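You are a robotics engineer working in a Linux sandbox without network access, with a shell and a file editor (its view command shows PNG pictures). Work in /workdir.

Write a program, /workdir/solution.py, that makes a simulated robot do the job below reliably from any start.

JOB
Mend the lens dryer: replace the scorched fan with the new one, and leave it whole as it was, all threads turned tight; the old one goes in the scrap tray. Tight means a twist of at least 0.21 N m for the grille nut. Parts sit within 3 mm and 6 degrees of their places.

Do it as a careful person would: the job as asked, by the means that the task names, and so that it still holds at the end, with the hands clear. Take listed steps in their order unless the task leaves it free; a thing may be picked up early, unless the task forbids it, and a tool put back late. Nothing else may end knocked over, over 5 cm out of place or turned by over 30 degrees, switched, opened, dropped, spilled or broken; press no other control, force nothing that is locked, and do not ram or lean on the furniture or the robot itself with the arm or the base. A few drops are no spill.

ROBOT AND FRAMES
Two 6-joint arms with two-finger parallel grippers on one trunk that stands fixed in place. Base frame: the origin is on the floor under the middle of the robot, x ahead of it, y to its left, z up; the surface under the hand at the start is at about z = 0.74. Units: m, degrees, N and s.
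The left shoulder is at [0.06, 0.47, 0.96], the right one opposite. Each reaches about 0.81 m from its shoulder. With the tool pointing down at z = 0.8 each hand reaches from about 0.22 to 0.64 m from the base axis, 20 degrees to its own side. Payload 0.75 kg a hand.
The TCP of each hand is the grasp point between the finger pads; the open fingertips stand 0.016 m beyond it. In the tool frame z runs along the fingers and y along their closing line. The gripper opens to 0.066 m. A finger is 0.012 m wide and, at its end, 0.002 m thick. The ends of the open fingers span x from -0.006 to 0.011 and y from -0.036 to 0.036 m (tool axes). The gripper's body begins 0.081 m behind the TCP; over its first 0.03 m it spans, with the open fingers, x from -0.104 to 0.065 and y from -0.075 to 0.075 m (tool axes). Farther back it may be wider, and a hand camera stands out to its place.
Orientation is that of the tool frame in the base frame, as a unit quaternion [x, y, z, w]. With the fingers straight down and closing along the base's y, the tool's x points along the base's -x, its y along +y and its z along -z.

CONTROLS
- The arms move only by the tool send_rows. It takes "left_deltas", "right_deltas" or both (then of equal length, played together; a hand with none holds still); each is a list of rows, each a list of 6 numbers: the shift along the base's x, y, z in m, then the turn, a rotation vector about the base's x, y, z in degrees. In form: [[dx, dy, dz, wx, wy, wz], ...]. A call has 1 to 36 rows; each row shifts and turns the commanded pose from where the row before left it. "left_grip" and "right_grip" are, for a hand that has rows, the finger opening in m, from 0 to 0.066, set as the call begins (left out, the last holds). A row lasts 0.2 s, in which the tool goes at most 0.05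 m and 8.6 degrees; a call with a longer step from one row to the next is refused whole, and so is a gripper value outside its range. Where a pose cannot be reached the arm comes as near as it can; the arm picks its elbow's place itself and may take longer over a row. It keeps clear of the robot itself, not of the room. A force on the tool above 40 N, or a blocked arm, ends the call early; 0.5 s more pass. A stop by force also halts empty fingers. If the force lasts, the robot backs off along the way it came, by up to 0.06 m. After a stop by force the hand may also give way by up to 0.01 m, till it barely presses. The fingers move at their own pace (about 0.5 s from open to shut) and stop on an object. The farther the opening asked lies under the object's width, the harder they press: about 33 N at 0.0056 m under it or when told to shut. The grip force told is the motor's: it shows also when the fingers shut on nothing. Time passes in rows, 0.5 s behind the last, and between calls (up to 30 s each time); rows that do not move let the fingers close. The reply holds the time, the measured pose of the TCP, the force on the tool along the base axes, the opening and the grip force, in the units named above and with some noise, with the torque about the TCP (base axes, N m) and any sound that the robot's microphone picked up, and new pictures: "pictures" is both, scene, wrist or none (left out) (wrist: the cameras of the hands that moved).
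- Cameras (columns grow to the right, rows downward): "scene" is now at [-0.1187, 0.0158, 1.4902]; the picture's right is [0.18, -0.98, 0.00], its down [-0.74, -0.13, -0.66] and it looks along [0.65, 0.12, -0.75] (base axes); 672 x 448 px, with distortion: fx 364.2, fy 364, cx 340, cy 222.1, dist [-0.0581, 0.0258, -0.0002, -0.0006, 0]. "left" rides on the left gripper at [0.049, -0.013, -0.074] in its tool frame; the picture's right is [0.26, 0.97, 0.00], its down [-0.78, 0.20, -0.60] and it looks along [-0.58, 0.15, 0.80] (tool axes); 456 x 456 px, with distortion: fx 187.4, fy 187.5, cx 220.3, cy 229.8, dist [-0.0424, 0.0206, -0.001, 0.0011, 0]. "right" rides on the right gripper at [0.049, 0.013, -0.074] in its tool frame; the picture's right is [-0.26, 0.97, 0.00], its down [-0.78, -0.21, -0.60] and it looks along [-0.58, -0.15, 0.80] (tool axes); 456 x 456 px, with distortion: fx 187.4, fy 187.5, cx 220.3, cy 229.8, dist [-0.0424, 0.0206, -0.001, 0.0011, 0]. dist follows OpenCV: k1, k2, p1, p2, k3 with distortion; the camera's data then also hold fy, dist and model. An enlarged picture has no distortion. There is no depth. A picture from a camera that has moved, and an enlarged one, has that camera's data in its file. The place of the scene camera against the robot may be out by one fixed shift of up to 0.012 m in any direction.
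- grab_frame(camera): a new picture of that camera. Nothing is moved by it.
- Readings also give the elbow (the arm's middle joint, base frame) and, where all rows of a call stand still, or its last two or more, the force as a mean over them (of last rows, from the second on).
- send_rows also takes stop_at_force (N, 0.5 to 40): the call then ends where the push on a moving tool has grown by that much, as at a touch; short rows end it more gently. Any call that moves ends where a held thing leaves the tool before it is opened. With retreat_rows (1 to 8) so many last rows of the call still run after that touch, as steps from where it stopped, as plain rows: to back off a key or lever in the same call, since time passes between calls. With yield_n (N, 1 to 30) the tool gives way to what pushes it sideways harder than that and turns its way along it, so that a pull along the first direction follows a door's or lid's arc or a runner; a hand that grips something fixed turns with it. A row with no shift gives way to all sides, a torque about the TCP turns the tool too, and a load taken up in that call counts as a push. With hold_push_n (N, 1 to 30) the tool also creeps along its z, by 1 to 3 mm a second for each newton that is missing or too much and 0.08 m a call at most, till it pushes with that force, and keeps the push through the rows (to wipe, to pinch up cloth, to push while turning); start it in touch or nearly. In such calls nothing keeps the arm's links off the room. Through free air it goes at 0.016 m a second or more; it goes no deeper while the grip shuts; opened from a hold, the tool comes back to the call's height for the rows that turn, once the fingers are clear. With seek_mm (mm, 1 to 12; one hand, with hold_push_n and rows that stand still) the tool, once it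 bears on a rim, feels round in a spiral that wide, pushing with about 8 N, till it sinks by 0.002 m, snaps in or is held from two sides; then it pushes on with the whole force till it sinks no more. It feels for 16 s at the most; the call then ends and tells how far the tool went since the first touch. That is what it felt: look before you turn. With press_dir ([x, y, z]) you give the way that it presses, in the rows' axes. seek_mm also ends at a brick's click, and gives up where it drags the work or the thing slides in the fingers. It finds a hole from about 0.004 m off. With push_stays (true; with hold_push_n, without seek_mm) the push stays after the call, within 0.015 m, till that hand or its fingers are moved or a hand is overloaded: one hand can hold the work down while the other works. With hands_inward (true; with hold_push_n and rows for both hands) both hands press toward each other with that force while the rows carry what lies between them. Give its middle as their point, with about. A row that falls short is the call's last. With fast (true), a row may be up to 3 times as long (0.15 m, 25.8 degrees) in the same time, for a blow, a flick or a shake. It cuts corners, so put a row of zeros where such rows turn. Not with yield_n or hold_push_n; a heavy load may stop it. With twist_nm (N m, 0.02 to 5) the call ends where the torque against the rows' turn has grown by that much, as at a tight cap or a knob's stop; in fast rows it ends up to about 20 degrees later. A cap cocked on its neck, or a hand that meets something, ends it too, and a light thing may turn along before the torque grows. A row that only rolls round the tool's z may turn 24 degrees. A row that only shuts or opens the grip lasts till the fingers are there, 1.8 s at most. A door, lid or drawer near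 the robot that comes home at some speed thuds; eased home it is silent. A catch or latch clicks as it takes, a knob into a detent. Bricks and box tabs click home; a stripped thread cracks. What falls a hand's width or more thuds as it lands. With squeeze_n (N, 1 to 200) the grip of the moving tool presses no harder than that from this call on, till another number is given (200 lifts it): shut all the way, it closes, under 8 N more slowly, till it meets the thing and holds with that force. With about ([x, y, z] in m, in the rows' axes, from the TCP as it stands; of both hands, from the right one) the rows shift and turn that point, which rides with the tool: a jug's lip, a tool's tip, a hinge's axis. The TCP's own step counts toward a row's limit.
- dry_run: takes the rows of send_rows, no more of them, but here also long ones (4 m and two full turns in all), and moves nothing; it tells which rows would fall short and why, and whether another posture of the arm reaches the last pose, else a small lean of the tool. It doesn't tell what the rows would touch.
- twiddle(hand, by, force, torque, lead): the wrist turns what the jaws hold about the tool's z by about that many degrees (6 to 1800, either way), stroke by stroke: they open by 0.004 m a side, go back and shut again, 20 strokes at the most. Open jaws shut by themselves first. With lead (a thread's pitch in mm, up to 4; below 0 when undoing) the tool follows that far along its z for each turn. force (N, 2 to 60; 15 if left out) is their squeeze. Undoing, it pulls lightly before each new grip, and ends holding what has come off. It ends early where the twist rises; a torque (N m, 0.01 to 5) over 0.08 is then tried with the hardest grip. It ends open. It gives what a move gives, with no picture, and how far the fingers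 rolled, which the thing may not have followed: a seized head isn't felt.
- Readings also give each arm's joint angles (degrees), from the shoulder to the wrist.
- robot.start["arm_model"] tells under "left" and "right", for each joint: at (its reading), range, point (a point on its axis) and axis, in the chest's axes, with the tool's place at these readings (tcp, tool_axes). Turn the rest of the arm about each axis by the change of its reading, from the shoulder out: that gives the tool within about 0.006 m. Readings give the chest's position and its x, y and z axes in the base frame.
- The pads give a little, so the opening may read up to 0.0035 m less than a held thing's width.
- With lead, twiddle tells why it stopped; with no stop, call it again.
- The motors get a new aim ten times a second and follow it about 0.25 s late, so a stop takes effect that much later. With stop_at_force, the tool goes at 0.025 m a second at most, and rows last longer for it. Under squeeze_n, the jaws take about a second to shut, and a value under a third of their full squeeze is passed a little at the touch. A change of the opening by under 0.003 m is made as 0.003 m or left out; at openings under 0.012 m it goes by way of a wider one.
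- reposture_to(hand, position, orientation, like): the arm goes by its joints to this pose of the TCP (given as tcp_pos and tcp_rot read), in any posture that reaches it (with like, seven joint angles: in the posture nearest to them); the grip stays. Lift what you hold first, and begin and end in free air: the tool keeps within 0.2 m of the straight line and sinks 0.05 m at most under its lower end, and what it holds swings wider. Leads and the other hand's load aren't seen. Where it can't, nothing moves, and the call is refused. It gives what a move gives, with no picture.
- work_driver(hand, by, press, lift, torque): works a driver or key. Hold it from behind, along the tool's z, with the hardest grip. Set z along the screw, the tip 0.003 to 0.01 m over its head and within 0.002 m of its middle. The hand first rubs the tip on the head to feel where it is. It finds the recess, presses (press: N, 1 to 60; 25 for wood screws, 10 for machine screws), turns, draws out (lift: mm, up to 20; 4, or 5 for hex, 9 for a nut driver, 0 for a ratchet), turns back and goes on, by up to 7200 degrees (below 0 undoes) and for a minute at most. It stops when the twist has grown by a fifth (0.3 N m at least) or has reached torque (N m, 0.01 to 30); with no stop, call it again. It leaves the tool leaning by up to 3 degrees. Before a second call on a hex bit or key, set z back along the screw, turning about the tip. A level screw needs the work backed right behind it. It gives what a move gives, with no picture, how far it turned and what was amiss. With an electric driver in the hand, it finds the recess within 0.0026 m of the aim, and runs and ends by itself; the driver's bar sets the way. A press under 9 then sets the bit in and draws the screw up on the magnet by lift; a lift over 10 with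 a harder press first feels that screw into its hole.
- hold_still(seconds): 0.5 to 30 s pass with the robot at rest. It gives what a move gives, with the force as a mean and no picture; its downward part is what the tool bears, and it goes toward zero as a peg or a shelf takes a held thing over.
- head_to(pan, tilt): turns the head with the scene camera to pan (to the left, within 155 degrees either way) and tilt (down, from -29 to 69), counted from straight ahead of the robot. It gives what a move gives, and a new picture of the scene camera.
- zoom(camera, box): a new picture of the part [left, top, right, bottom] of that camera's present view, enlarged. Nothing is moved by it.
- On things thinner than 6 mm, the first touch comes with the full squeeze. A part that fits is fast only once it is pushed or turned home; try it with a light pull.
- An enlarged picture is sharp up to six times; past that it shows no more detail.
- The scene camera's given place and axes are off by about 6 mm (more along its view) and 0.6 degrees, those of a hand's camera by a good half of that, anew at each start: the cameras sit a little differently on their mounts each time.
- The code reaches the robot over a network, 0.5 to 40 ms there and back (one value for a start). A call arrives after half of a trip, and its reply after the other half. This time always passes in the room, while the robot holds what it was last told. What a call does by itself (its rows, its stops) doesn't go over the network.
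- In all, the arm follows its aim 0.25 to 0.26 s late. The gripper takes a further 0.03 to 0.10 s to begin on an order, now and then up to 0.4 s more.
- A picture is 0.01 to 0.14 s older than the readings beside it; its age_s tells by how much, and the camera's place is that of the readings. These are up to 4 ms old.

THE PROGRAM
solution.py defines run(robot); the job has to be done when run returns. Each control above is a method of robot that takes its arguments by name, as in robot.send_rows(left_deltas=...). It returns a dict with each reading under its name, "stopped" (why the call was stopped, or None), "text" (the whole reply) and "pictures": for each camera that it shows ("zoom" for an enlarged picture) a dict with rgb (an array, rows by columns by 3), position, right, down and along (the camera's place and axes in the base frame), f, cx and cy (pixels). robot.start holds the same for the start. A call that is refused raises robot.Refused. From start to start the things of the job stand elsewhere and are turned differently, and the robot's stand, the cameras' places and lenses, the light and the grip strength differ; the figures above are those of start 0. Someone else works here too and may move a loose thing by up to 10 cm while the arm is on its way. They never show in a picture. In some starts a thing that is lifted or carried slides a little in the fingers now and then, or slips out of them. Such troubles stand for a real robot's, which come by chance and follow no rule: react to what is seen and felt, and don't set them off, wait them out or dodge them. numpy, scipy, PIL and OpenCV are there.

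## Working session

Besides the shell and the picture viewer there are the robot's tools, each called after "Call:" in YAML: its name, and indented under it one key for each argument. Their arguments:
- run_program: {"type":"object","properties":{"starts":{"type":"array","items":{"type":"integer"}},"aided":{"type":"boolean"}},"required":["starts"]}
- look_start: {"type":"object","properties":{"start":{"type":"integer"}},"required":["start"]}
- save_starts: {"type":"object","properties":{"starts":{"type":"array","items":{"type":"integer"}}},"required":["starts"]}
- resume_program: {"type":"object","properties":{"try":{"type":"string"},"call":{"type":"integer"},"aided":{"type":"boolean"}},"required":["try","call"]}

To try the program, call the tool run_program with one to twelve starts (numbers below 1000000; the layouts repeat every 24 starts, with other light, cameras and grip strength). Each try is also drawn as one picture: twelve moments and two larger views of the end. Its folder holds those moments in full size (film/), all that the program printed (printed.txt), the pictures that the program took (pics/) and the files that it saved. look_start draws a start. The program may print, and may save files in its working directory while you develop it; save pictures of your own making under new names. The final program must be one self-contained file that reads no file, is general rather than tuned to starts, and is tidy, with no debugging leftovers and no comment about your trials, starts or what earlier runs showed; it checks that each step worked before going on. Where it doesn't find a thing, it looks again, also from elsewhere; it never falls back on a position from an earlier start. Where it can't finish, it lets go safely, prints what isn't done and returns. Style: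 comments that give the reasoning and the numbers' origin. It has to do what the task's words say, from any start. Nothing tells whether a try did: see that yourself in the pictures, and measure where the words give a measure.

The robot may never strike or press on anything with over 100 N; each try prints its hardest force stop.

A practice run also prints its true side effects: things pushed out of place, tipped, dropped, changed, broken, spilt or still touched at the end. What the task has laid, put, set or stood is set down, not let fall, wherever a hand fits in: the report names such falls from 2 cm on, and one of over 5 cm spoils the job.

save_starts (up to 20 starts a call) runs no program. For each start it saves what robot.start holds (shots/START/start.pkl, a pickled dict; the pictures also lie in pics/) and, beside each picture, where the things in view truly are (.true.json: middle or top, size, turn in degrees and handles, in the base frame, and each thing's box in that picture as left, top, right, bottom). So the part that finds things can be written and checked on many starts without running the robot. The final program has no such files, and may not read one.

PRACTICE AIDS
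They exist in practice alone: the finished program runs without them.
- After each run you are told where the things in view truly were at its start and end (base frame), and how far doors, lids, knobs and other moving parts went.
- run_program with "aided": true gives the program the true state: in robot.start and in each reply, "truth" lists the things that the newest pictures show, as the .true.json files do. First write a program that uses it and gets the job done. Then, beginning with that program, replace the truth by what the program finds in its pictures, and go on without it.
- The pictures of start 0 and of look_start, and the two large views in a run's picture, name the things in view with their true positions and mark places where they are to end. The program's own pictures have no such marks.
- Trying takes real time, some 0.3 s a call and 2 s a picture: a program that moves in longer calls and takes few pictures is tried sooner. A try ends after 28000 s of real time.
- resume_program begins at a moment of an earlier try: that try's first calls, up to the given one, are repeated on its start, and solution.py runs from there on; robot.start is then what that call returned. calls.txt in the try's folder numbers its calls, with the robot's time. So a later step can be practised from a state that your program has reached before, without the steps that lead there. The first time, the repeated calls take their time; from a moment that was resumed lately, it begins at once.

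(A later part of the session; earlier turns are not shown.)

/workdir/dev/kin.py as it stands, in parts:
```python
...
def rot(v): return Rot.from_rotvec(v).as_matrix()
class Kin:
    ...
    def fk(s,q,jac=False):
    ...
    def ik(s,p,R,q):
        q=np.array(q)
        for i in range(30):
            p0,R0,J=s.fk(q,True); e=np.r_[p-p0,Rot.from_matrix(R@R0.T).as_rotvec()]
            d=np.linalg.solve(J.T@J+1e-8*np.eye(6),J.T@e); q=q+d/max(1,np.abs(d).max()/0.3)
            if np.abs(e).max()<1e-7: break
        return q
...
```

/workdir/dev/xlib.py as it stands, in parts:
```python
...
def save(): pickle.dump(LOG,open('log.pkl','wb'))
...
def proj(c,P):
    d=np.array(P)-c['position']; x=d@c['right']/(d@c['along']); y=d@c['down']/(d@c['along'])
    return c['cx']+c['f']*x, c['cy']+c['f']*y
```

View /workdir/dev/m.png

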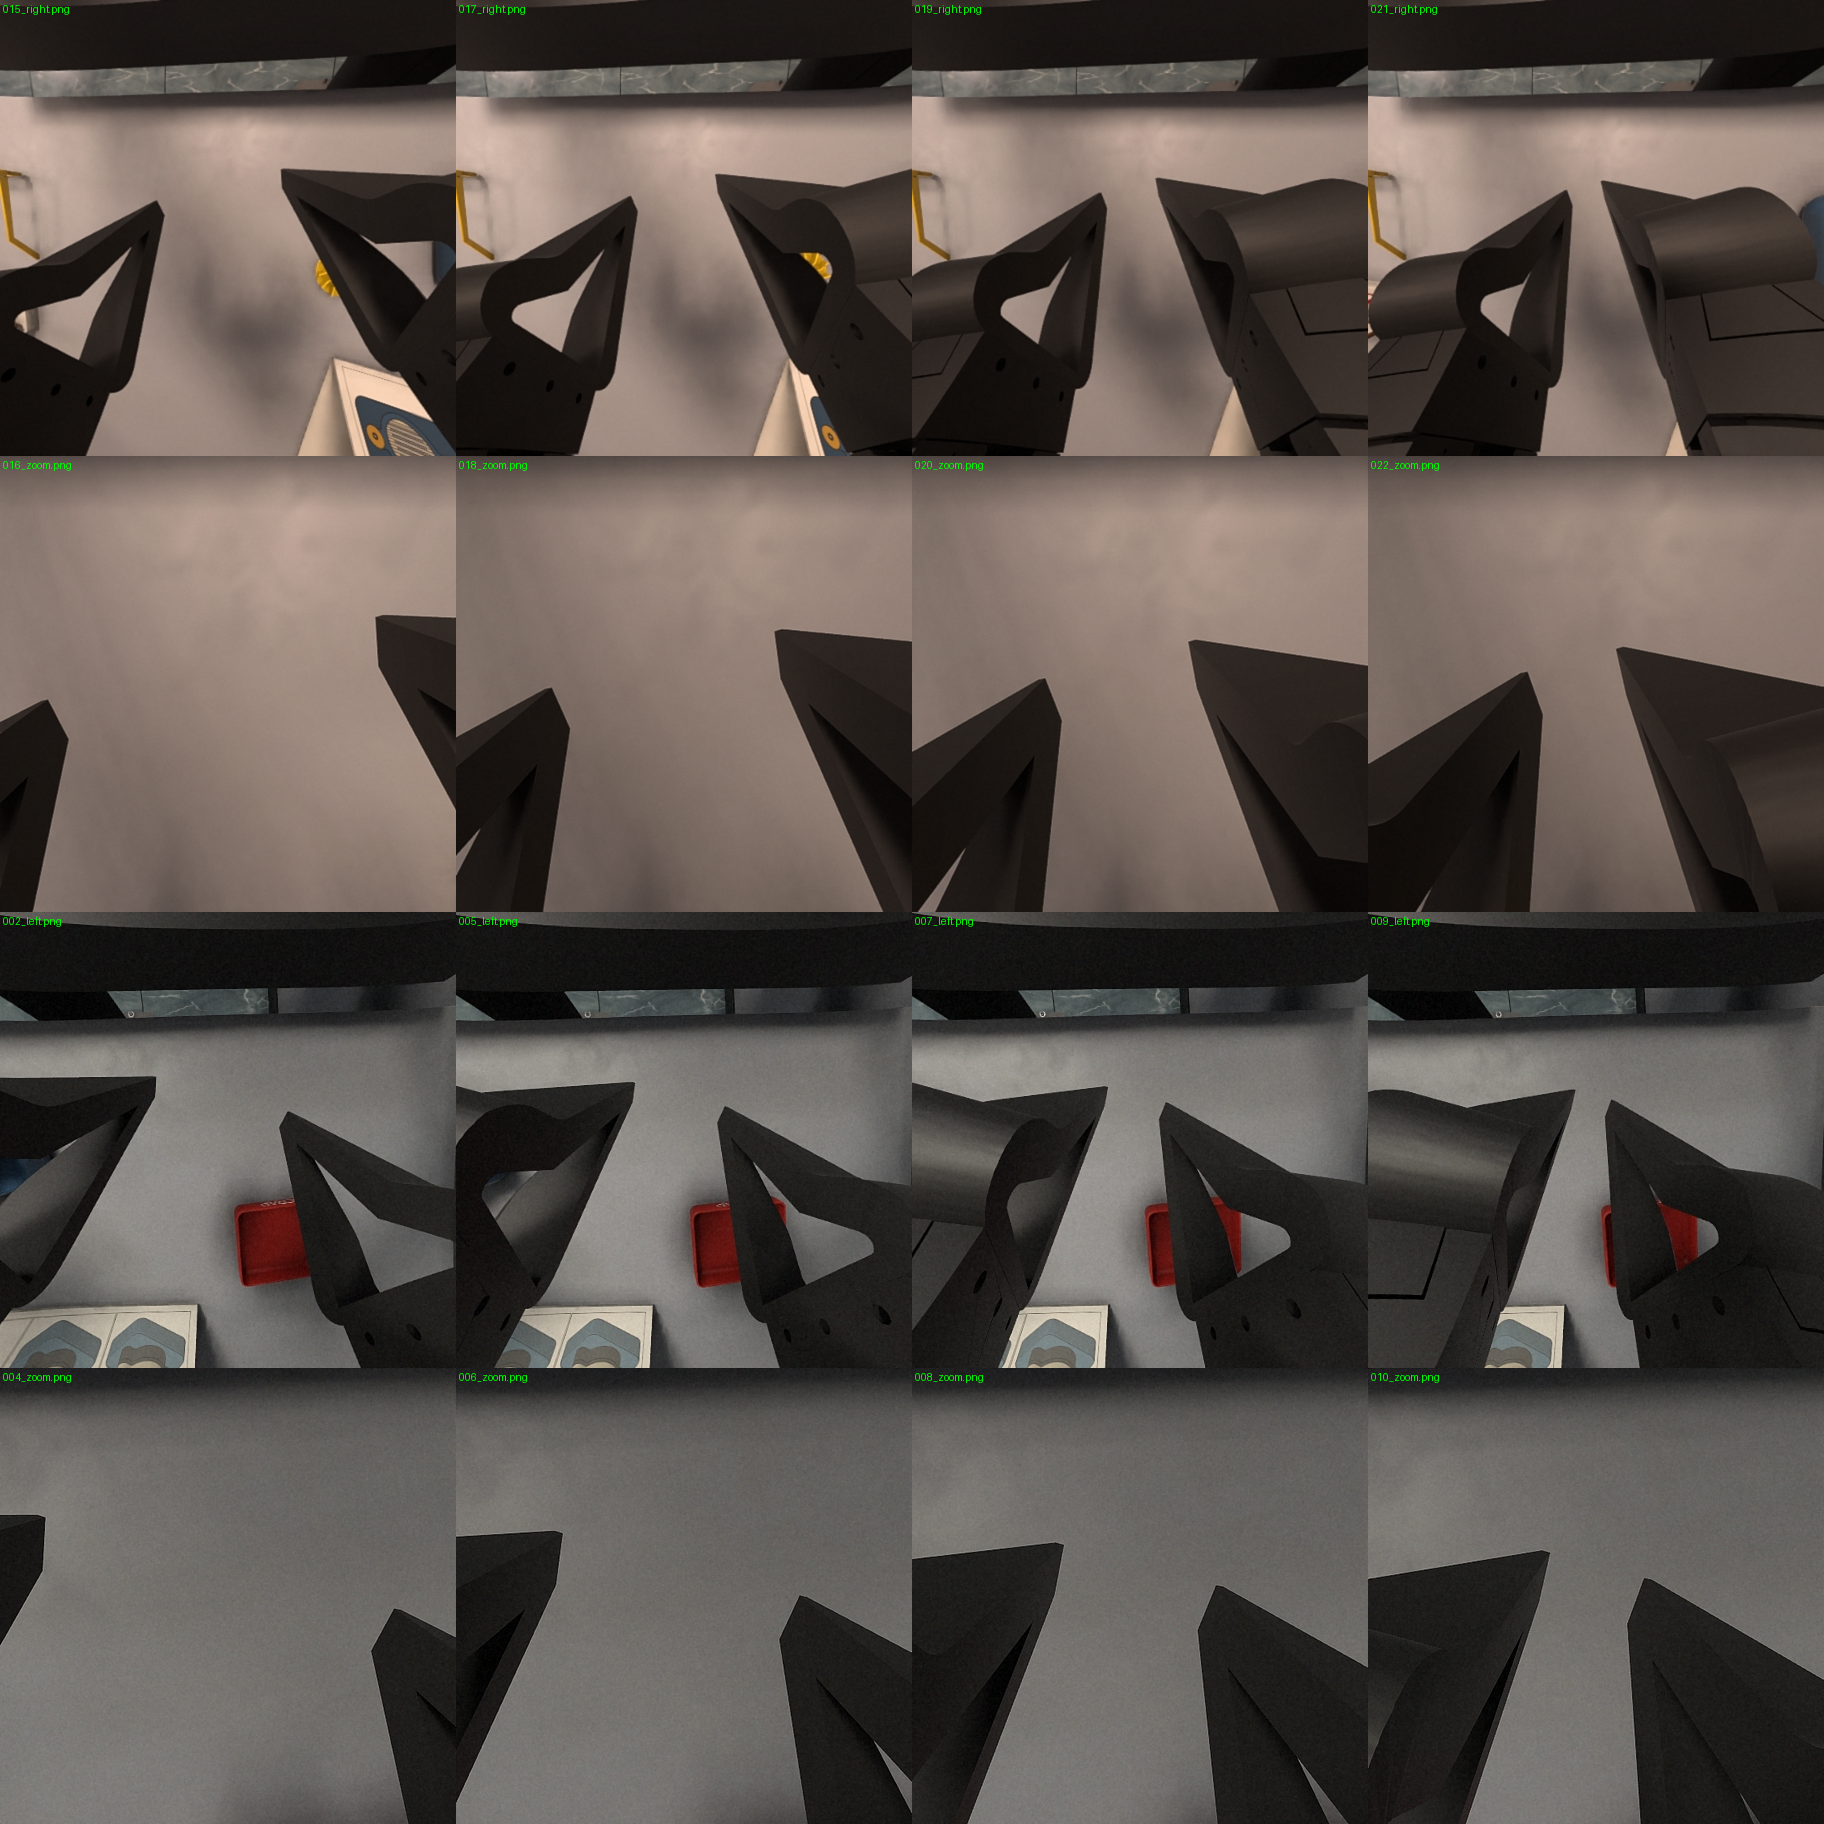

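```bash
cd /workdir; cat > dev/vis.py <<'E'
import cv2
import numpy as np
from scipy.spatial.transform import Rotation

MM = 0.001
DEG = np.pi / 180
UP = np.array([0.0, 0.0, 1.0])


def turn(rotvec):
    return cv2.Rodrigues(np.asarray(rotvec, float))[0]


def rotvec(R):
    return Rotation.from_matrix(R).as_rotvec()


def frame(p=(0, 0, 0), R=None, yaw=0.0):
    T = np.eye(4)
    T[:3, :3] = turn(UP * yaw) if R is None else R
    T[:3, 3] = p
    return T


def inv(T):
    return frame(-T[:3, :3].T @ T[:3, 3], T[:3, :3].T)


def apply(T, P):
    return np.asarray(P, float) @ T[:3, :3].T + T[:3, 3]


def unit(v):
    return v / np.maximum(np.linalg.norm(v, axis=-1, keepdims=True), 1e-12)


class Shape:
    """A rectangle of half sides (a, b) about (x, 0), grown by the radius r."""

    def __init__(self, r, a=0.0, b=0.0, x=0.0):
        self.r, self.a, self.b, self.x = r * MM, a * MM, b * MM, x * MM

    def distance(self, P):
        d = np.abs(P[:, :2] - [self.x, 0]) - [self.a, self.b]
        return np.linalg.norm(np.maximum(d, 0), axis=1) + np.minimum(d.max(1), 0) - self.r

    def outline(self):
        length = 2 * np.pi * self.r + 4 * (self.a + self.b)
        step = np.clip(length / 130, 0.8 * MM, 3 * MM)
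        corners = np.array([[1, 1], [-1, 1], [-1, -1], [1, -1], [1, 1]]) * [self.a, self.b]
        points, normals = [], []
        for k in range(4):
            n = max(2, round(self.r * np.pi / 2 / step))
            m = round(np.linalg.norm(corners[k + 1] - corners[k]) / step)
            angles = np.r_[k + (np.arange(n) + 0.5) / n, np.full(m, k + 1)] * np.pi / 2
            along = np.r_[np.zeros(n), (np.arange(m) + 0.5) / max(m, 1)]
            normals.append(np.c_[np.cos(angles), np.sin(angles)])
            points.append(corners[k] + np.outer(along, corners[k + 1] - corners[k]))
        normals = np.vstack(normals)
        return np.vstack(points) + self.r * normals + [self.x, 0], normals

    def crossing(self, origin, rays):
        """Ray lengths at which the rays enter and leave the upright prism over the shape."""
        o, d = origin[:2] - [self.x, 0], rays[:, :2] + 1e-12
        enter, leave = np.full(len(d), np.inf), np.full(len(d), -np.inf)
        spans = []
        for corner in {(i * self.a, j * self.b) for i in (-1, 1) for j in (-1, 1)}:
            e = o - corner
            dd, de = (d * d).sum(1), d @ e
            root = de * de - dd * (e @ e - self.r ** 2)
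            half = np.sign(root) * np.sqrt(np.abs(root))
            spans.append(((-de - half) / dd, (-de + half) / dd))
        for half in ([self.a + self.r, self.b], [self.a, self.b + self.r]):
            if min(half) > 0:
                t0, t1 = (-np.array(half) - o) / d, (np.array(half) - o) / d
                spans.append((np.minimum(t0, t1).max(1), np.maximum(t0, t1).min(1)))
        for t0, t1 in spans:
            enter = np.where(t0 < t1, np.minimum(enter, t0), enter)
            leave = np.where(t0 < t1, np.maximum(leave, t1), leave)
        return enter, leave


class Solid:
    """An upright prism of one colour: a union of shapes, less holes, with rounded edges."""

    def __init__(self, colour, z0, z1, shapes, holes=(), edge=0.0, sharp=True):
        self.colour, self.z0, self.z1 = COLOUR_NAMES.index(colour), z0 * MM, z1 * MM
        self.shapes, self.holes, self.edge = shapes, holes, edge * MM
        self.rims = []
        for shape in shapes if sharp else ():
            P, N = shape.outline()
            free = np.ones(len(P), bool)
            for other in shapes:
                if other is not shape:
                    free &= other.distance(P) > 3 * MM
            self.rims.append((P, N, free))
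        for hole in holes if sharp else ():
            P, N = hole.outline()
            self.rims.append((P, -N, np.ones(len(P), bool)))

    def contour(self, eye):
        """Points of the outline as seen from the eye, with the surface normals there."""
        points, normals = [np.zeros((0, 3))], [np.zeros((0, 3))]
        tags = [np.zeros(0, int)]
        for k, (P, N, free) in enumerate(self.rims):
            N = np.c_[N, np.zeros(len(N))]
            for z, sign in ((self.z1 - self.edge, 1), (self.z0 + self.edge, -1)):
                core = np.c_[P, np.full(len(P), z)] - self.edge * N
                side, face = ((eye - core) * N).sum(1), sign * (eye[2] - z)
                grazed = free & (side * face < 0)
                normal = unit(abs(face) * N + np.outer(np.abs(side), sign * UP))[grazed]
                points.append(core[grazed] + self.edge * normal)
                normals.append(normal)
                tags.append(np.full(len(normal), 3 * k + (sign < 0)))
            side = ((eye[:2] - P) * N[:, :2]).sum(1)
            count = int((self.z1 - self.z0 - 2 * self.edge) / (1.2 * MM))
            if k < len(self.shapes) and count:
                for i in np.flatnonzero(free & (side * np.roll(side, -1) < 0)):
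                    i = min(i, (i + 1) % len(P), key=lambda j: abs(side[j]))
                    z = np.linspace(self.z0 + self.edge, self.z1 - self.edge, count + 2)[1:-1]
                    points.append(np.c_[np.tile(P[i], (count, 1)), z])
                    normals.append(np.tile(N[i], (count, 1)))
                    tags.append(np.full(count, 3 * k + 2))
        self.tags = np.concatenate(tags)
        return np.vstack(points), np.vstack(normals)

    def depth(self, eye, rays):
        """Ray lengths to the first hit; rounding takes 0.55 of its radius off a sharp edge."""
        t0 = (self.z0 + 0.55 * self.edge - eye[2]) / (rays[:, 2] + 1e-12)
        t1 = (self.z1 - 0.55 * self.edge - eye[2]) / (rays[:, 2] + 1e-12)
        holes = [hole.crossing(eye, rays) for hole in self.holes]
        best = np.full(len(rays), np.inf)
        for shape in self.shapes:
            enter, leave = shape.crossing(eye, rays)
            enter, leave = np.maximum(enter, np.minimum(t0, t1)), np.minimum(leave, np.maximum(t0, t1))
            for h0, h1 in holes:
                enter = np.where((h0 < enter) & (enter < h1), h1, enter)
            best = np.where((enter < leave) & (enter > 0), np.minimum(best, enter), best)
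        return best


# log brightness, red-blue and green chroma, each with its spread
COLOURS = {
    "table": ((0.0, 0.0, 0.0), (0.3, 0.035, 0.04)),
    "blue": ((-0.45, -0.23, 0.0), (0.3, 0.075, 0.06)),
    "cream": ((0.15, 0.07, 0.03), (0.3, 0.045, 0.05)),
    "black": ((-1.3, -0.02, 0.0), (0.35, 0.07, 0.07)),
    "brass": ((-0.6, 0.34, 0.12), (0.4, 0.11, 0.09)),
    "yellow": ((-0.3, 0.42, 0.25), (0.45, 0.1, 0.1)),
    "steel": ((-0.5, 0.0, 0.0), (0.55, 0.06, 0.05)),
    "red": ((-0.8, 0.5, -0.5), (0.35, 0.15, 0.15)),
    "finger": ((-1.4, 0.0, 0.0), (0.4, 0.06, 0.06)),
}
COLOUR_NAMES = list(COLOURS)
COLOUR_MEAN, COLOUR_SPREAD = np.array(list(COLOURS.values())).transpose(1, 0, 2)

PLATE = [Shape(46), Shape(12, a=60)]
EYES = [Shape(3.6, x=-60), Shape(3.6, x=60)]
BASE = [Solid("blue", 0, 40, [Shape(20, a=62, b=36)], edge=3),
        Solid("steel", 40, 111, [Shape(3, x=-60)], edge=1),
        Solid("steel", 40, 111, [Shape(3, x=60)], edge=1)]
SHROUD = [Solid("black", 0, 28, PLATE, [Shape(22)] + EYES, edge=1)]
HEATER = [Solid("cream", 0, 15, PLATE, [Shape(0.5, a=24, b=24)] + EYES, edge=1),
          Solid("steel", 2, 13, [Shape(0.5, a=24, b=24)], sharp=False)]
GRILLE = [Solid("blue", 0, 15, PLATE, [Shape(37)] + EYES, edge=1.5),
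          Solid("steel", 2, 10, [Shape(37)], sharp=False)]
NUT = [Solid("brass", 0, 15, [Shape(14.2)], edge=0.6)]


class Picture:
    def __init__(self, data, white=(1, 1, 1)):
        self.rgb = data["rgb"]
        self.height, self.width = self.rgb.shape[:2]
        self.f = np.array([data["f"], data.get("fy", data["f"])])
        self.centre = np.array([data["cx"], data["cy"]])
        self.dist = np.array(data.get("dist", np.zeros(5)), float)
        axes = np.array([data["right"], data["down"], data["along"]]).T
        self.told = frame(data["position"], Rotation.from_matrix(axes).as_matrix())
        self.smooth = cv2.GaussianBlur(self.rgb.astype(np.float32) / np.float32(white), (0, 0), 0.7)
        self.tones = tones(self.smooth)
        self.hidden = np.zeros((self.height, self.width), np.uint8)

    def project(self, P):
        x, y = (P[..., :2] / np.maximum(P[..., 2:], 1e-3)).T
        k1, k2, p1, p2, k3 = self.dist
        r2 = np.minimum(x * x + y * y, 4.0)
        gain = 1 + r2 * (k1 + r2 * (k2 + r2 * k3))
        return np.array([x * gain + 2 * p1 * x * y + p2 * (r2 + 2 * x * x),
                         y * gain + p1 * (r2 + 2 * y * y) + 2 * p2 * x * y]).T * self.f + self.centre

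    def rays(self, uv):
        flat = (np.reshape(uv, (-1, 1, 2)) - self.centre) / self.f
        flat = cv2.undistortPoints(flat, np.eye(3), self.dist)[:, 0]
        return unit(np.c_[flat, np.ones(len(flat))])

    def sample(self, image, uv):
        return cv2.remap(image, uv.astype(np.float32), None, cv2.INTER_LINEAR,
                         borderMode=cv2.BORDER_REPLICATE)

    def shows(self, uv):
        inside = ((uv > 2) & (uv < [self.width - 3, self.height - 3])).all(-1)
        u, v = np.where(inside[..., None], uv + 0.5, 0).astype(int).T
        return inside & (self.hidden[v, u].T == 0)


def tones(rgb):
    r, g, b = rgb[..., 0], rgb[..., 1], rgb[..., 2]
    total = r + g + b + 30
    return np.stack([np.log(total), (r - b) / total, (2 * g - r - b) / total], -1)


def first_hit(bodies, rays):
    depth, colour = np.full(len(rays), np.inf), np.zeros(len(rays), int)
    for solids, T in bodies:
        eye, local = inv(T)[:3, 3], rays @ T[:3, :3]
        for solid in solids:
            d = solid.depth(eye, local)
            colour[d < depth] = solid.colour
            depth = np.minimum(depth, d)
    return depth, colour


class Edges:
    """The colour edges that some bodies should show in a picture; poses are in the camera frame."""

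    def __init__(self, picture, bodies, others):
        P, N, inner, tags = [], [], [], []
        for i, (solids, T) in enumerate(bodies):
            for j, solid in enumerate(solids):
                points, normals = solid.contour(inv(T)[:3, 3])
                P.append(apply(T, points))
                N.append(normals @ T[:3, :3].T)
                inner.append(np.full(len(points), solid.colour))
                tags.append(solid.tags + 100 * j + 1000 * i)
        P, N, inner, tags = np.vstack(P), np.vstack(N), np.concatenate(inner), np.concatenate(tags)
        reach = np.linalg.norm(P, axis=1)
        aside = N * np.maximum(0.6 * MM, 2 * reach / picture.f[0])[:, None]
        d_in, c_in = first_hit(bodies + others, unit(P - aside))
        _, outer = first_hit(bodies + others, unit(P + aside))
        _, beyond = first_hit(bodies + others, unit(P + 1.8 * aside))
        uv = picture.project(P)
        keep = ((c_in == inner) & (outer != inner) & (outer == beyond) & (d_in > reach - 12 * MM)
                & (P[:, 2] > 0.02) & picture.shows(uv))
        along = unit(picture.project(P + 1e-4 * np.cross(unit(P), N)) - uv)
        normal = np.c_[along[:, 1], -along[:, 0]]
        self.P, self.uv, self.normal = P[keep], uv[keep], normal[keep]
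        self.inner, self.outer, self.tags = inner[keep], outer[keep], tags[keep]

    def likeness(self, inside, outside):
        """How well tones on the two sides (edges by candidates by 3) suit each edge, from 0 to 1."""
        m0, m1 = COLOUR_MEAN[self.inner, None], COLOUR_MEAN[self.outer, None]
        s0, s1 = COLOUR_SPREAD[self.inner, None], COLOUR_SPREAD[self.outer, None]
        both = np.hypot(s0, s1)
        step, due = (outside - inside) / both, (m1 - m0) / both
        misfit = ((((inside - m0) / s0)[..., 1:] ** 2).sum(-1) + (((outside - m1) / s1)[..., 1:] ** 2).sum(-1)
                  + (step - due)[..., 0] ** 2)
        contrast = np.clip(2 * (step * due).sum(-1) / (due * due).sum(-1) - 0.4, 0, 1)
        return contrast * np.exp(-0.5 * np.maximum(misfit - 5, 0) / 2)

    def best_shift(self, picture, radius):
        step = max(2.0, radius / 14)
        grid = np.arange(-radius, radius + 1, step)
        shifts = np.stack(np.meshgrid(grid, grid), -1).reshape(-1, 2)
        aside = (1.5 + 0.7 * step) * self.normal
        score = self.likeness(picture.sample(picture.tones, (self.uv - aside)[:, None] + shifts),
                              picture.sample(picture.tones, (self.uv + aside)[:, None] + shifts)).mean(0)
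        best = np.argmax(score * (1 - 0.15 * (shifts ** 2).sum(1) / radius ** 2))
        return shifts[best], score[best]

    def measure(self, picture, radius):
        """Each edge's offset along its normal in pixels, and how surely it was found."""
        s = np.arange(-radius - 3, radius + 4)
        line = self.uv[:, None] + s[:, None] * self.normal[:, None]
        rgb = picture.sample(picture.smooth, line)
        tone = tones(rgb)
        likeness = self.likeness(tone[:, :-6], tone[:, 6:])
        free = picture.shows(line)
        likeness *= free[:, :-6] & free[:, 6:]
        jump = rgb[:, 6:] - rgb[:, :-6]
        slope = ((rgb[:, 4:-2] - rgb[:, 2:-4]) * unit(jump)).sum(-1)
        score = likeness * np.sqrt(np.maximum(slope, 0)) * (1 - 0.4 * (s[3:-3] / radius) ** 2)
        rows, k = np.arange(len(rgb)), score.argmax(1)
        window = rgb[rows[:, None], k[:, None] + np.arange(7)]
        rise = np.diff((window * unit(jump[rows, k])[:, None]).sum(-1), axis=1)
        rise = np.maximum(rise - 0.25 * rise.max(1, keepdims=True), 1e-9)
        offset = s[k + 3] + (rise * (np.arange(6) - 2.5)).sum(1) / rise.sum(1)
        return offset, likeness[rows, k] * (slope[rows, k] > 4)


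class Fit:
    pass


def fit(picture, parts, guess, spread, others=(), radius=12, pivot=(0, 0, 0)):
    """Pose in the camera frame of a rigid group of parts, by pulling its edges onto the picture's."""
    others = list(others)
    result = Fit()
    prior = np.diag(1 / np.asarray(spread, float) ** 2) if np.ndim(spread) == 1 else np.linalg.inv(spread)
    T = guess.copy()
    result.T, result.share, result.count, result.cov = T, 0.0, 0, np.linalg.inv(prior)
    for stage, reach in enumerate(([0] if radius > 12 else []) + [12, 8, 5, 3, 3][(radius < 8) * 2:]):
        edges = Edges(picture, [(solids, T @ place) for solids, place in parts], others)
        if len(edges.P) < 8:
            return result
        if reach:
            offset, sure = edges.measure(picture, reach)
        else:
            offset, sure = edges.normal @ edges.best_shift(picture, radius)[0], np.ones(len(edges.P))
        local = apply(inv(T), edges.P)
        scale = max(0.7, reach / 4) if reach else 6.0
        for _ in range(4):
            P = apply(T, local)
            uv = picture.project(P)
            miss = offset - ((uv - edges.uv) * edges.normal).sum(1)
            pull = np.stack([((picture.project(P + 1e-5 * axis) - uv) * edges.normal).sum(1) / 1e-5
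                             for axis in guess[:3, :3].T], 1)
            arm = (P - apply(T, pivot)) @ guess[:3, :3]
            J = np.c_[pull, np.cross(arm, pull)]
            weight = sure / (2.5 * scale) ** 2
            if reach:
                weight = weight / (1 + (miss / (scale * (3 if _ == 0 else 1.5))) ** 2) ** 2
            away = np.r_[(apply(T, pivot) - apply(guess, pivot)) @ guess[:3, :3],
                         rotvec(guess[:3, :3].T @ T[:3, :3])]
            H = J.T @ (J * weight[:, None]) + prior
            d = np.linalg.solve(H, J.T @ (weight * miss) - prior @ away)
            R = turn(guess[:3, :3] @ d[3:]) @ T[:3, :3]
            T = frame(apply(T, pivot) + guess[:3, :3] @ d[:3] - R @ pivot, R)
    good = (sure > 0.3) & (np.abs(miss) < 1.5)
    result.T, result.share, result.count, result.cov = T, good.mean(), good.sum(), np.linalg.inv(H)
    result.edges, result.miss, result.sure, result.good = edges, miss, sure, good
    return result


def white_point(rgb):
    pixels = cv2.blur(rgb, (5, 5))[::4, ::4].reshape(-1, 3).astype(float)
    total = pixels.sum(1)
    pixels = pixels[(total > np.percentile(total, 60)) & (pixels.max(1) < 250)]
    white = np.median(pixels / pixels.mean(1, keepdims=True), axis=0)
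    return white / white.mean()
E
cat > dev/dbg.py <<'E'
import cv2, numpy as np, pickle
from PIL import Image
def draw(pic,fits,k=2):
    im=cv2.resize(pic.rgb,None,fx=k,fy=k,interpolation=cv2.INTER_CUBIC)
    if pic.hidden.any():
        cs,_=cv2.findContours(cv2.resize(pic.hidden,None,fx=k,fy=k),cv2.RETR_LIST,cv2.CHAIN_APPROX_SIMPLE); cv2.drawContours(im,cs,-1,(255,0,255),1)
    for f in fits:
        if not hasattr(f,'edges'): continue
        for uv,g,s in zip(f.edges.uv,f.good,f.sure):
            p=((uv+0.5)*k-0.5)*16
            cv2.circle(im,(int(p[0]),int(p[1])),18,(0,255,0) if g else (255,255,0) if s>0.3 else (255,0,0),-1,cv2.LINE_AA,4)
    return im
def sheet(ims,n,out='/workdir/dev/m.png'):
    w=max(i.shape[1] for i in ims); h=max(i.shape[0] for i in ims)
    W=Image.new('RGB',(w*n,h*((len(ims)+n-1)//n)))
    for k,i in enumerate(ims): W.paste(Image.fromarray(i),(w*(k%n),h*(k//n)))
    W.save(out)
def load(d): return pickle.load(open('/workdir/runs/'+d+'/log.pkl','rb'))
E
cat > dev/a2.py <<'E'
from vis import *; from dbg import *; import time
np.set_printoptions(precision=2,suppress=True,linewidth=200,sign=' ',floatmode='fixed')
WHOLE=[(BASE,frame()),(SHROUD,frame([0,0,.04])),(HEATER,frame([0,0,.068])),(GRILLE,frame([0,0,.083])),(NUT,frame([.06,0,.098])),(NUT,frame([-.06,0,.098]))]
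def truth(s):
    B=[t for t in s['truth'] if t['name']=='dryer base'][0]
    return frame(B['centre'][:2]+[0.74],yaw=B['yaw']*DEG)
if __name__=='__main__':
  ims=[]
  for d,idx in (('005_start13',[6,13]),('006_start5',[30]),('006_start23',[30])):
    L=load(d); s=L[0][2]; W=truth(s)
    for i in idx:
        n,k,o=L[i]
        for c,p in o['pictures'].items():
            cam=k.get('camera',c)
            pic=Picture(p,white_point(s['pictures'][cam]['rgb']))
            t=time.time()
            f=fit(pic,WHOLE,inv(pic.told)@W,[.02]*3+[.06]*3,radius=50,pivot=np.array([0,0,.08]))
            print(d,cam,f.share,f.count,time.time()-t,(pic.told@f.T)[:3,3]*1000,rotvec((pic.told@f.T@inv(W))[:3,:3])/DEG,np.sqrt(np.diag(f.cov))*1000)
            ims.append(draw(pic,[f])[:, -1100:][:,:912])
  sheet(ims,2)
E
cd dev; python3 a2.py
```

```text
005_start13 scene 0.7667103538663171 585 0.2108449935913086 [ 350.73   47.20  738.20] [-0.04 -0.39 -0.04] [ 0.10  0.50  0.73  4.29  2.76  2.94]
005_start13 right 0.8973305954825462 437 0.1478416919708252 [ 338.98   43.85  734.11] [-1.96 -1.61  1.63] [ 0.23  0.13  0.35  4.01  3.79  2.78]
006_start5 right 0.8416988416988417 436 0.1637589931488037 [ 336.49    3.92  738.93] [-0.29  0.73  4.22] [ 0.13  0.07  0.21  2.30  2.15  1.56]
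006_start23 right 0.832046332046332 431 0.1556682586669922 [360.01 -21.27 740.24] [ 1.90  0.63  2.43] [ 0.15  0.08  0.22  2.49  2.27  1.61]
```

View /workdir/dev/m.png

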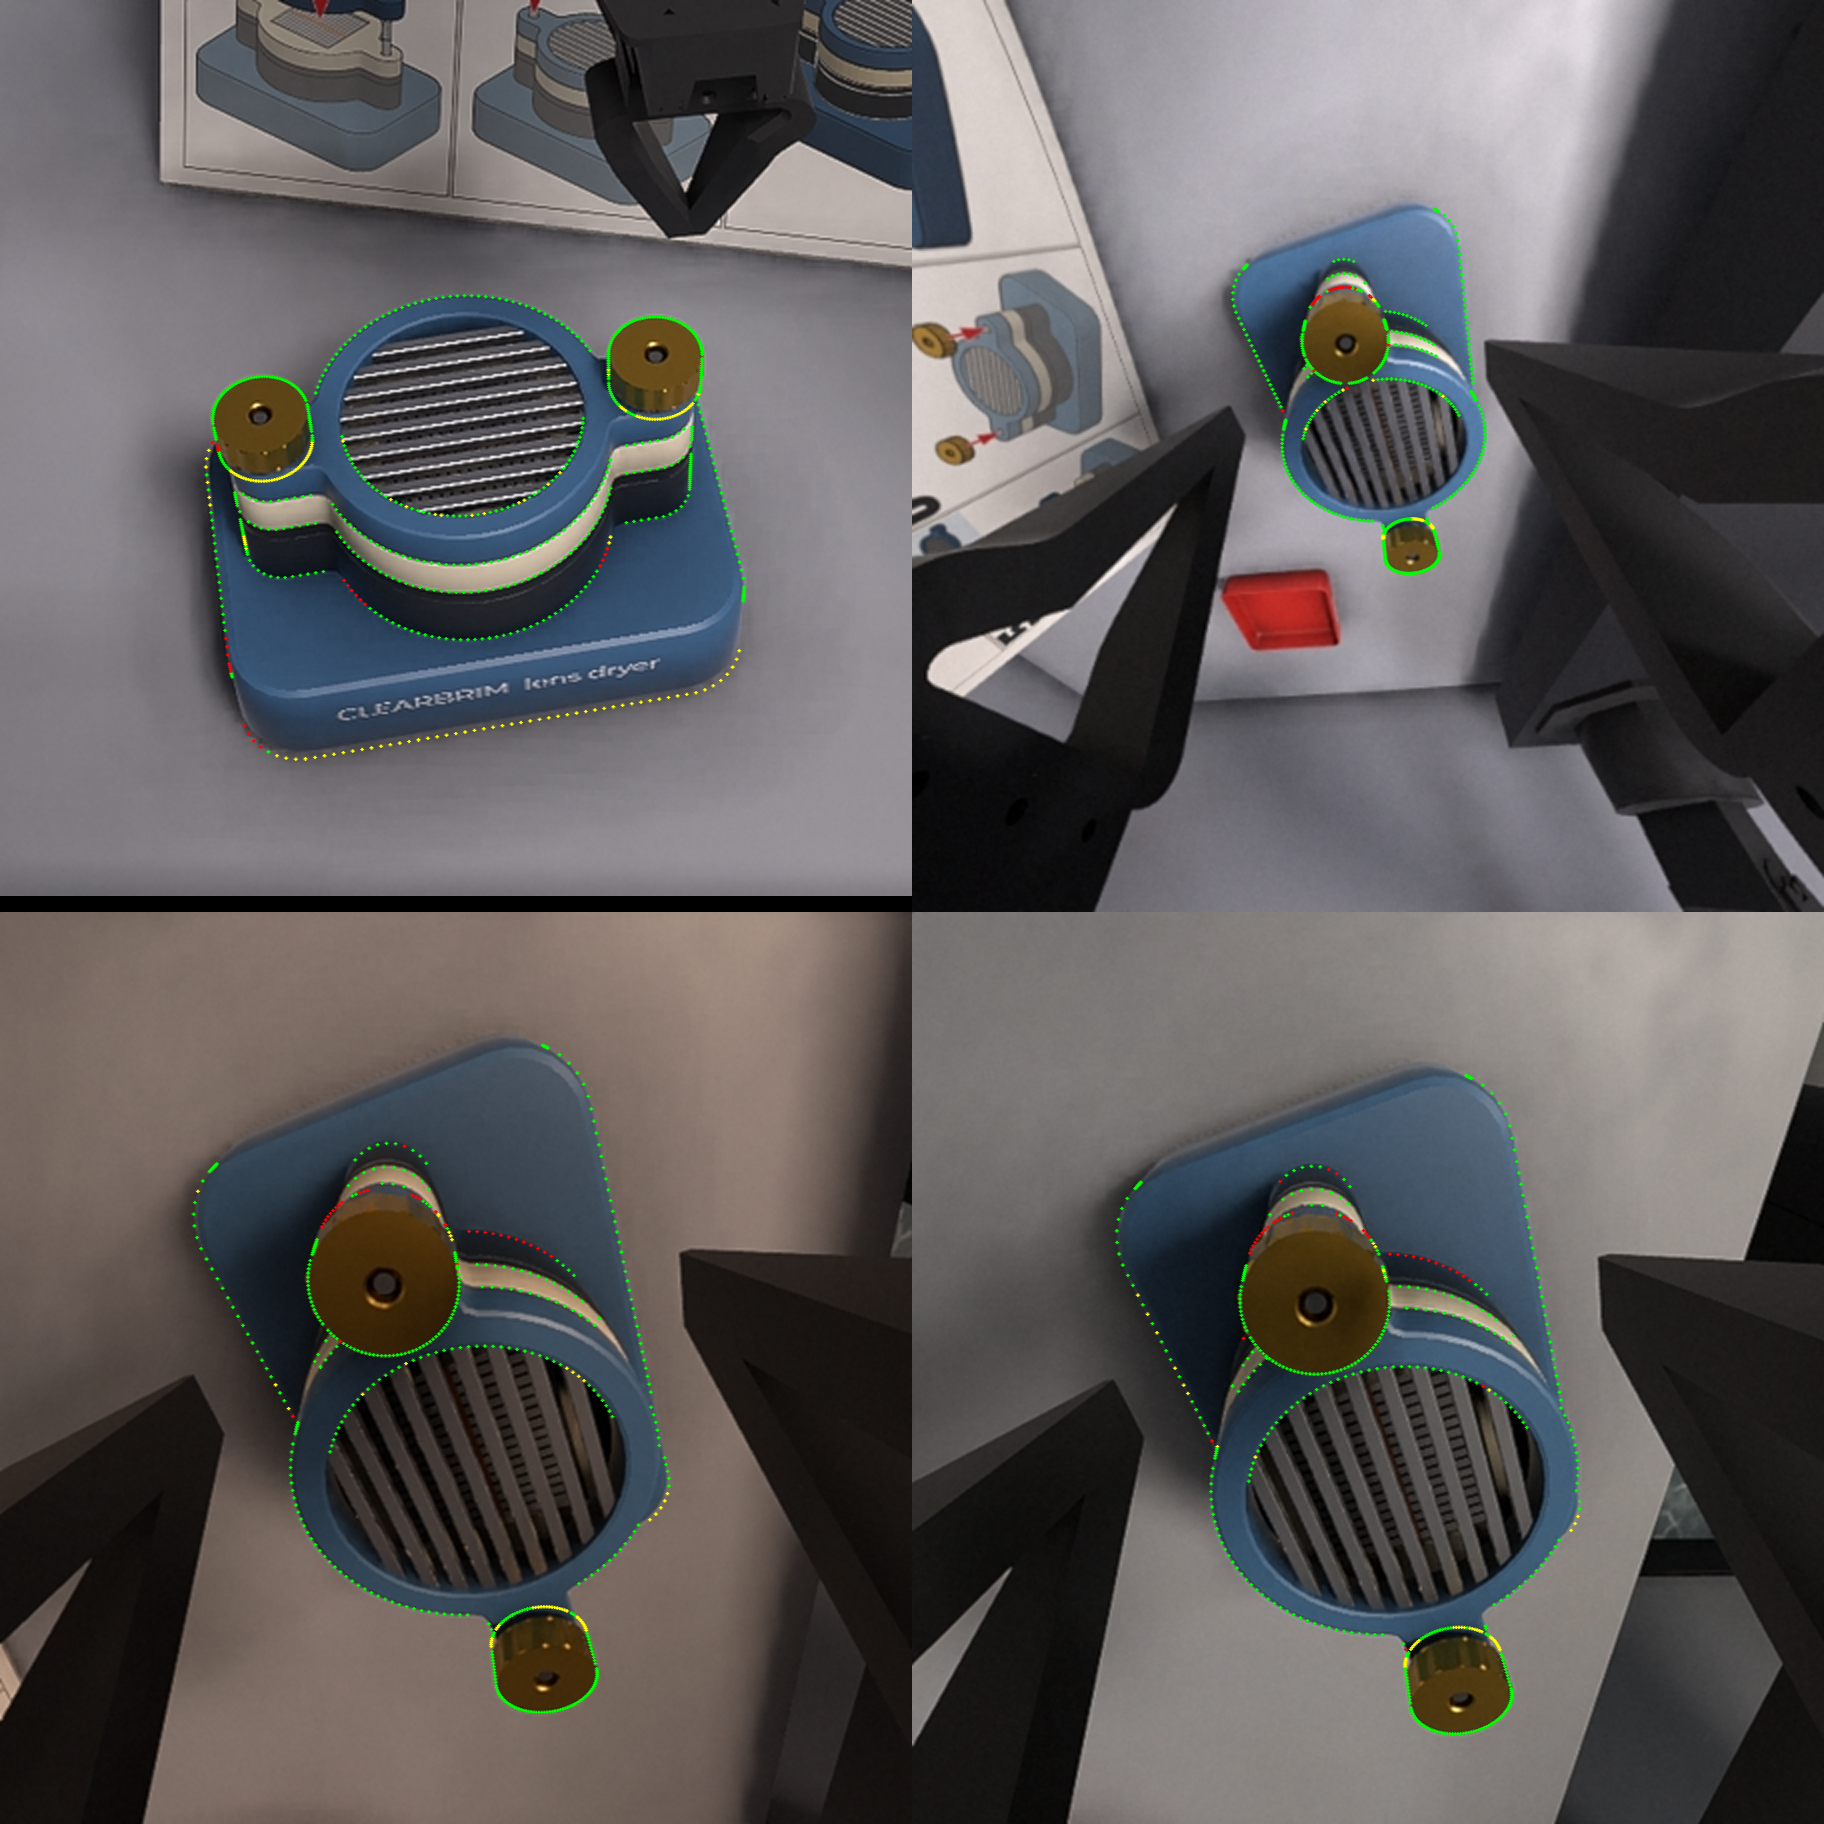

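```bash
cd /workdir/dev; python3 - <<'E'
import re
s=open('vis.py').read()
s=s.replace('NUT = [Solid("brass", 0, 15, [Shape(14.2)], edge=0.6)]','NUT = [Solid("brass", 3, 15, [Shape(14.2)], edge=0.6), Solid("brass", 0, 3, [Shape(9)], sharp=False)]')
s=s.replace('Solid("blue", 0, 40,','Solid("blue", 3, 40,')
open('vis.py','w').write(s)
E
python3 -c "import matplotlib" ; cat >> dbg.py <<'E'
def plot(panels,out='/workdir/dev/m.png',w=600,h=300,n=3):
    ims=[]
    cols=[(200,0,0),(0,140,0),(0,0,220),(200,120,0),(150,0,150),(0,150,150)]
    for title,curves in panels:
        im=np.full((h,w,3),255,np.uint8)
        X=np.concatenate([c[0] for c in curves]); Y=np.concatenate([c[1] for c in curves])
        x0,x1,y0,y1=X.min(),X.max()+1e-9,Y.min(),Y.max()+1e-9
        f=lambda x,y:np.c_[50+(np.array(x)-x0)/(x1-x0)*(w-60),h-20-(np.array(y)-y0)/(y1-y0)*(h-40)].astype(np.int32)
        for v in np.linspace(y0,y1,5):
            p=f([x0,x1],[v,v]); cv2.line(im,tuple(p[0]),tuple(p[1]),(220,220,220)); cv2.putText(im,'%.2f'%v,(0,p[0][1]),0,0.4,(0,0,0))
        for v in np.linspace(x0,x1,5):
            p=f([v],[y0]); cv2.putText(im,'%.2f'%v,(p[0][0]-25,h-4),0,0.4,(0,0,0))
        for k,c in enumerate(curves):
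            p=f(c[0],c[1])
            if len(c)<3: cv2.polylines(im,[p],False,cols[k%6],1,cv2.LINE_AA)
            for a in p: cv2.circle(im,tuple(a),2,cols[k%6],-1)
        cv2.putText(im,title,(60,14),0,0.5,(0,0,0))
        ims.append(im)
    sheet(ims,n,out)
E
cat > a3.py <<'E'
from a2 import *; from kin import Kin,rot
P=[]
for d in ('006_start5','006_start23'):
    L=load(d); s=L[0][2]; W=truth(s); h='right'; K=Kin(s['arm_model'][h]); wp=white_point(s['pictures'][h]['rgb'])
    mount=inv(frame(*K.fk(K.at)))@Picture(s['pictures'][h]).told
    qc=K.at.copy(); p,R=K.fk(qc); C=[];M=[];T=[];E=np.eye(4); first=True
    for i,(n,k,o) in enumerate(L):
        if n=='send_rows' and h+'_deltas' in k:
            for r in k[h+'_deltas']:
                p=p+r[:3]; R=rot(np.radians(r[3:]))@R; qc=K.ik(p,R,qc)
        if n=='zoom' and i>24:
            pic=Picture(o['pictures']['zoom'],wp)
            f=fit(pic,WHOLE,inv(pic.told)@E@W,[.02]*3+[.06]*3,radius=50 if first else 12,pivot=np.array([0,0,.08])); first=False
            E=pic.told@f.T@inv(W)
            A=pic.told@inv(mount); qm=K.ik(A[:3,3],A[:3,:3],qc)
            A=W@inv(f.T)@inv(mount); qt=K.ik(A[:3,3],A[:3,:3],qc)
            C.append(qc);M.append(qm);T.append(qt)
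    C,M,T=[np.degrees(np.array(a)) for a in (C,M,T)]
    pickle.dump((C,M,T),open(d+'.pkl','wb'))
    t=np.arange(len(C))
    print((T-M).mean(0),(T-M).std(0))
    for j in range(6): P.append((f'{d} j{j} cmd/read/true',[(t,C[:,j]-C[:,j].mean()),(t,M[:,j]-M[:,j].mean()),(t,T[:,j]-T[:,j].mean())]))
plot(P,w=660,h=380)
E
python3 a3.py
```

```text
[ 0.77  0.26 -0.68 -0.22 -0.38  5.02] [ 0.05  0.05  0.07  0.09  0.09  0.07]
[ 0.61  1.30 -2.63 -1.47  2.43  3.40] [ 0.03  0.04  0.06  0.05  0.06  0.04]Traceback (most recent call last):
  File "<string>", line 1, in <module>
    import matplotlib
ModuleNotFoundError: No module named 'matplotlib'
```

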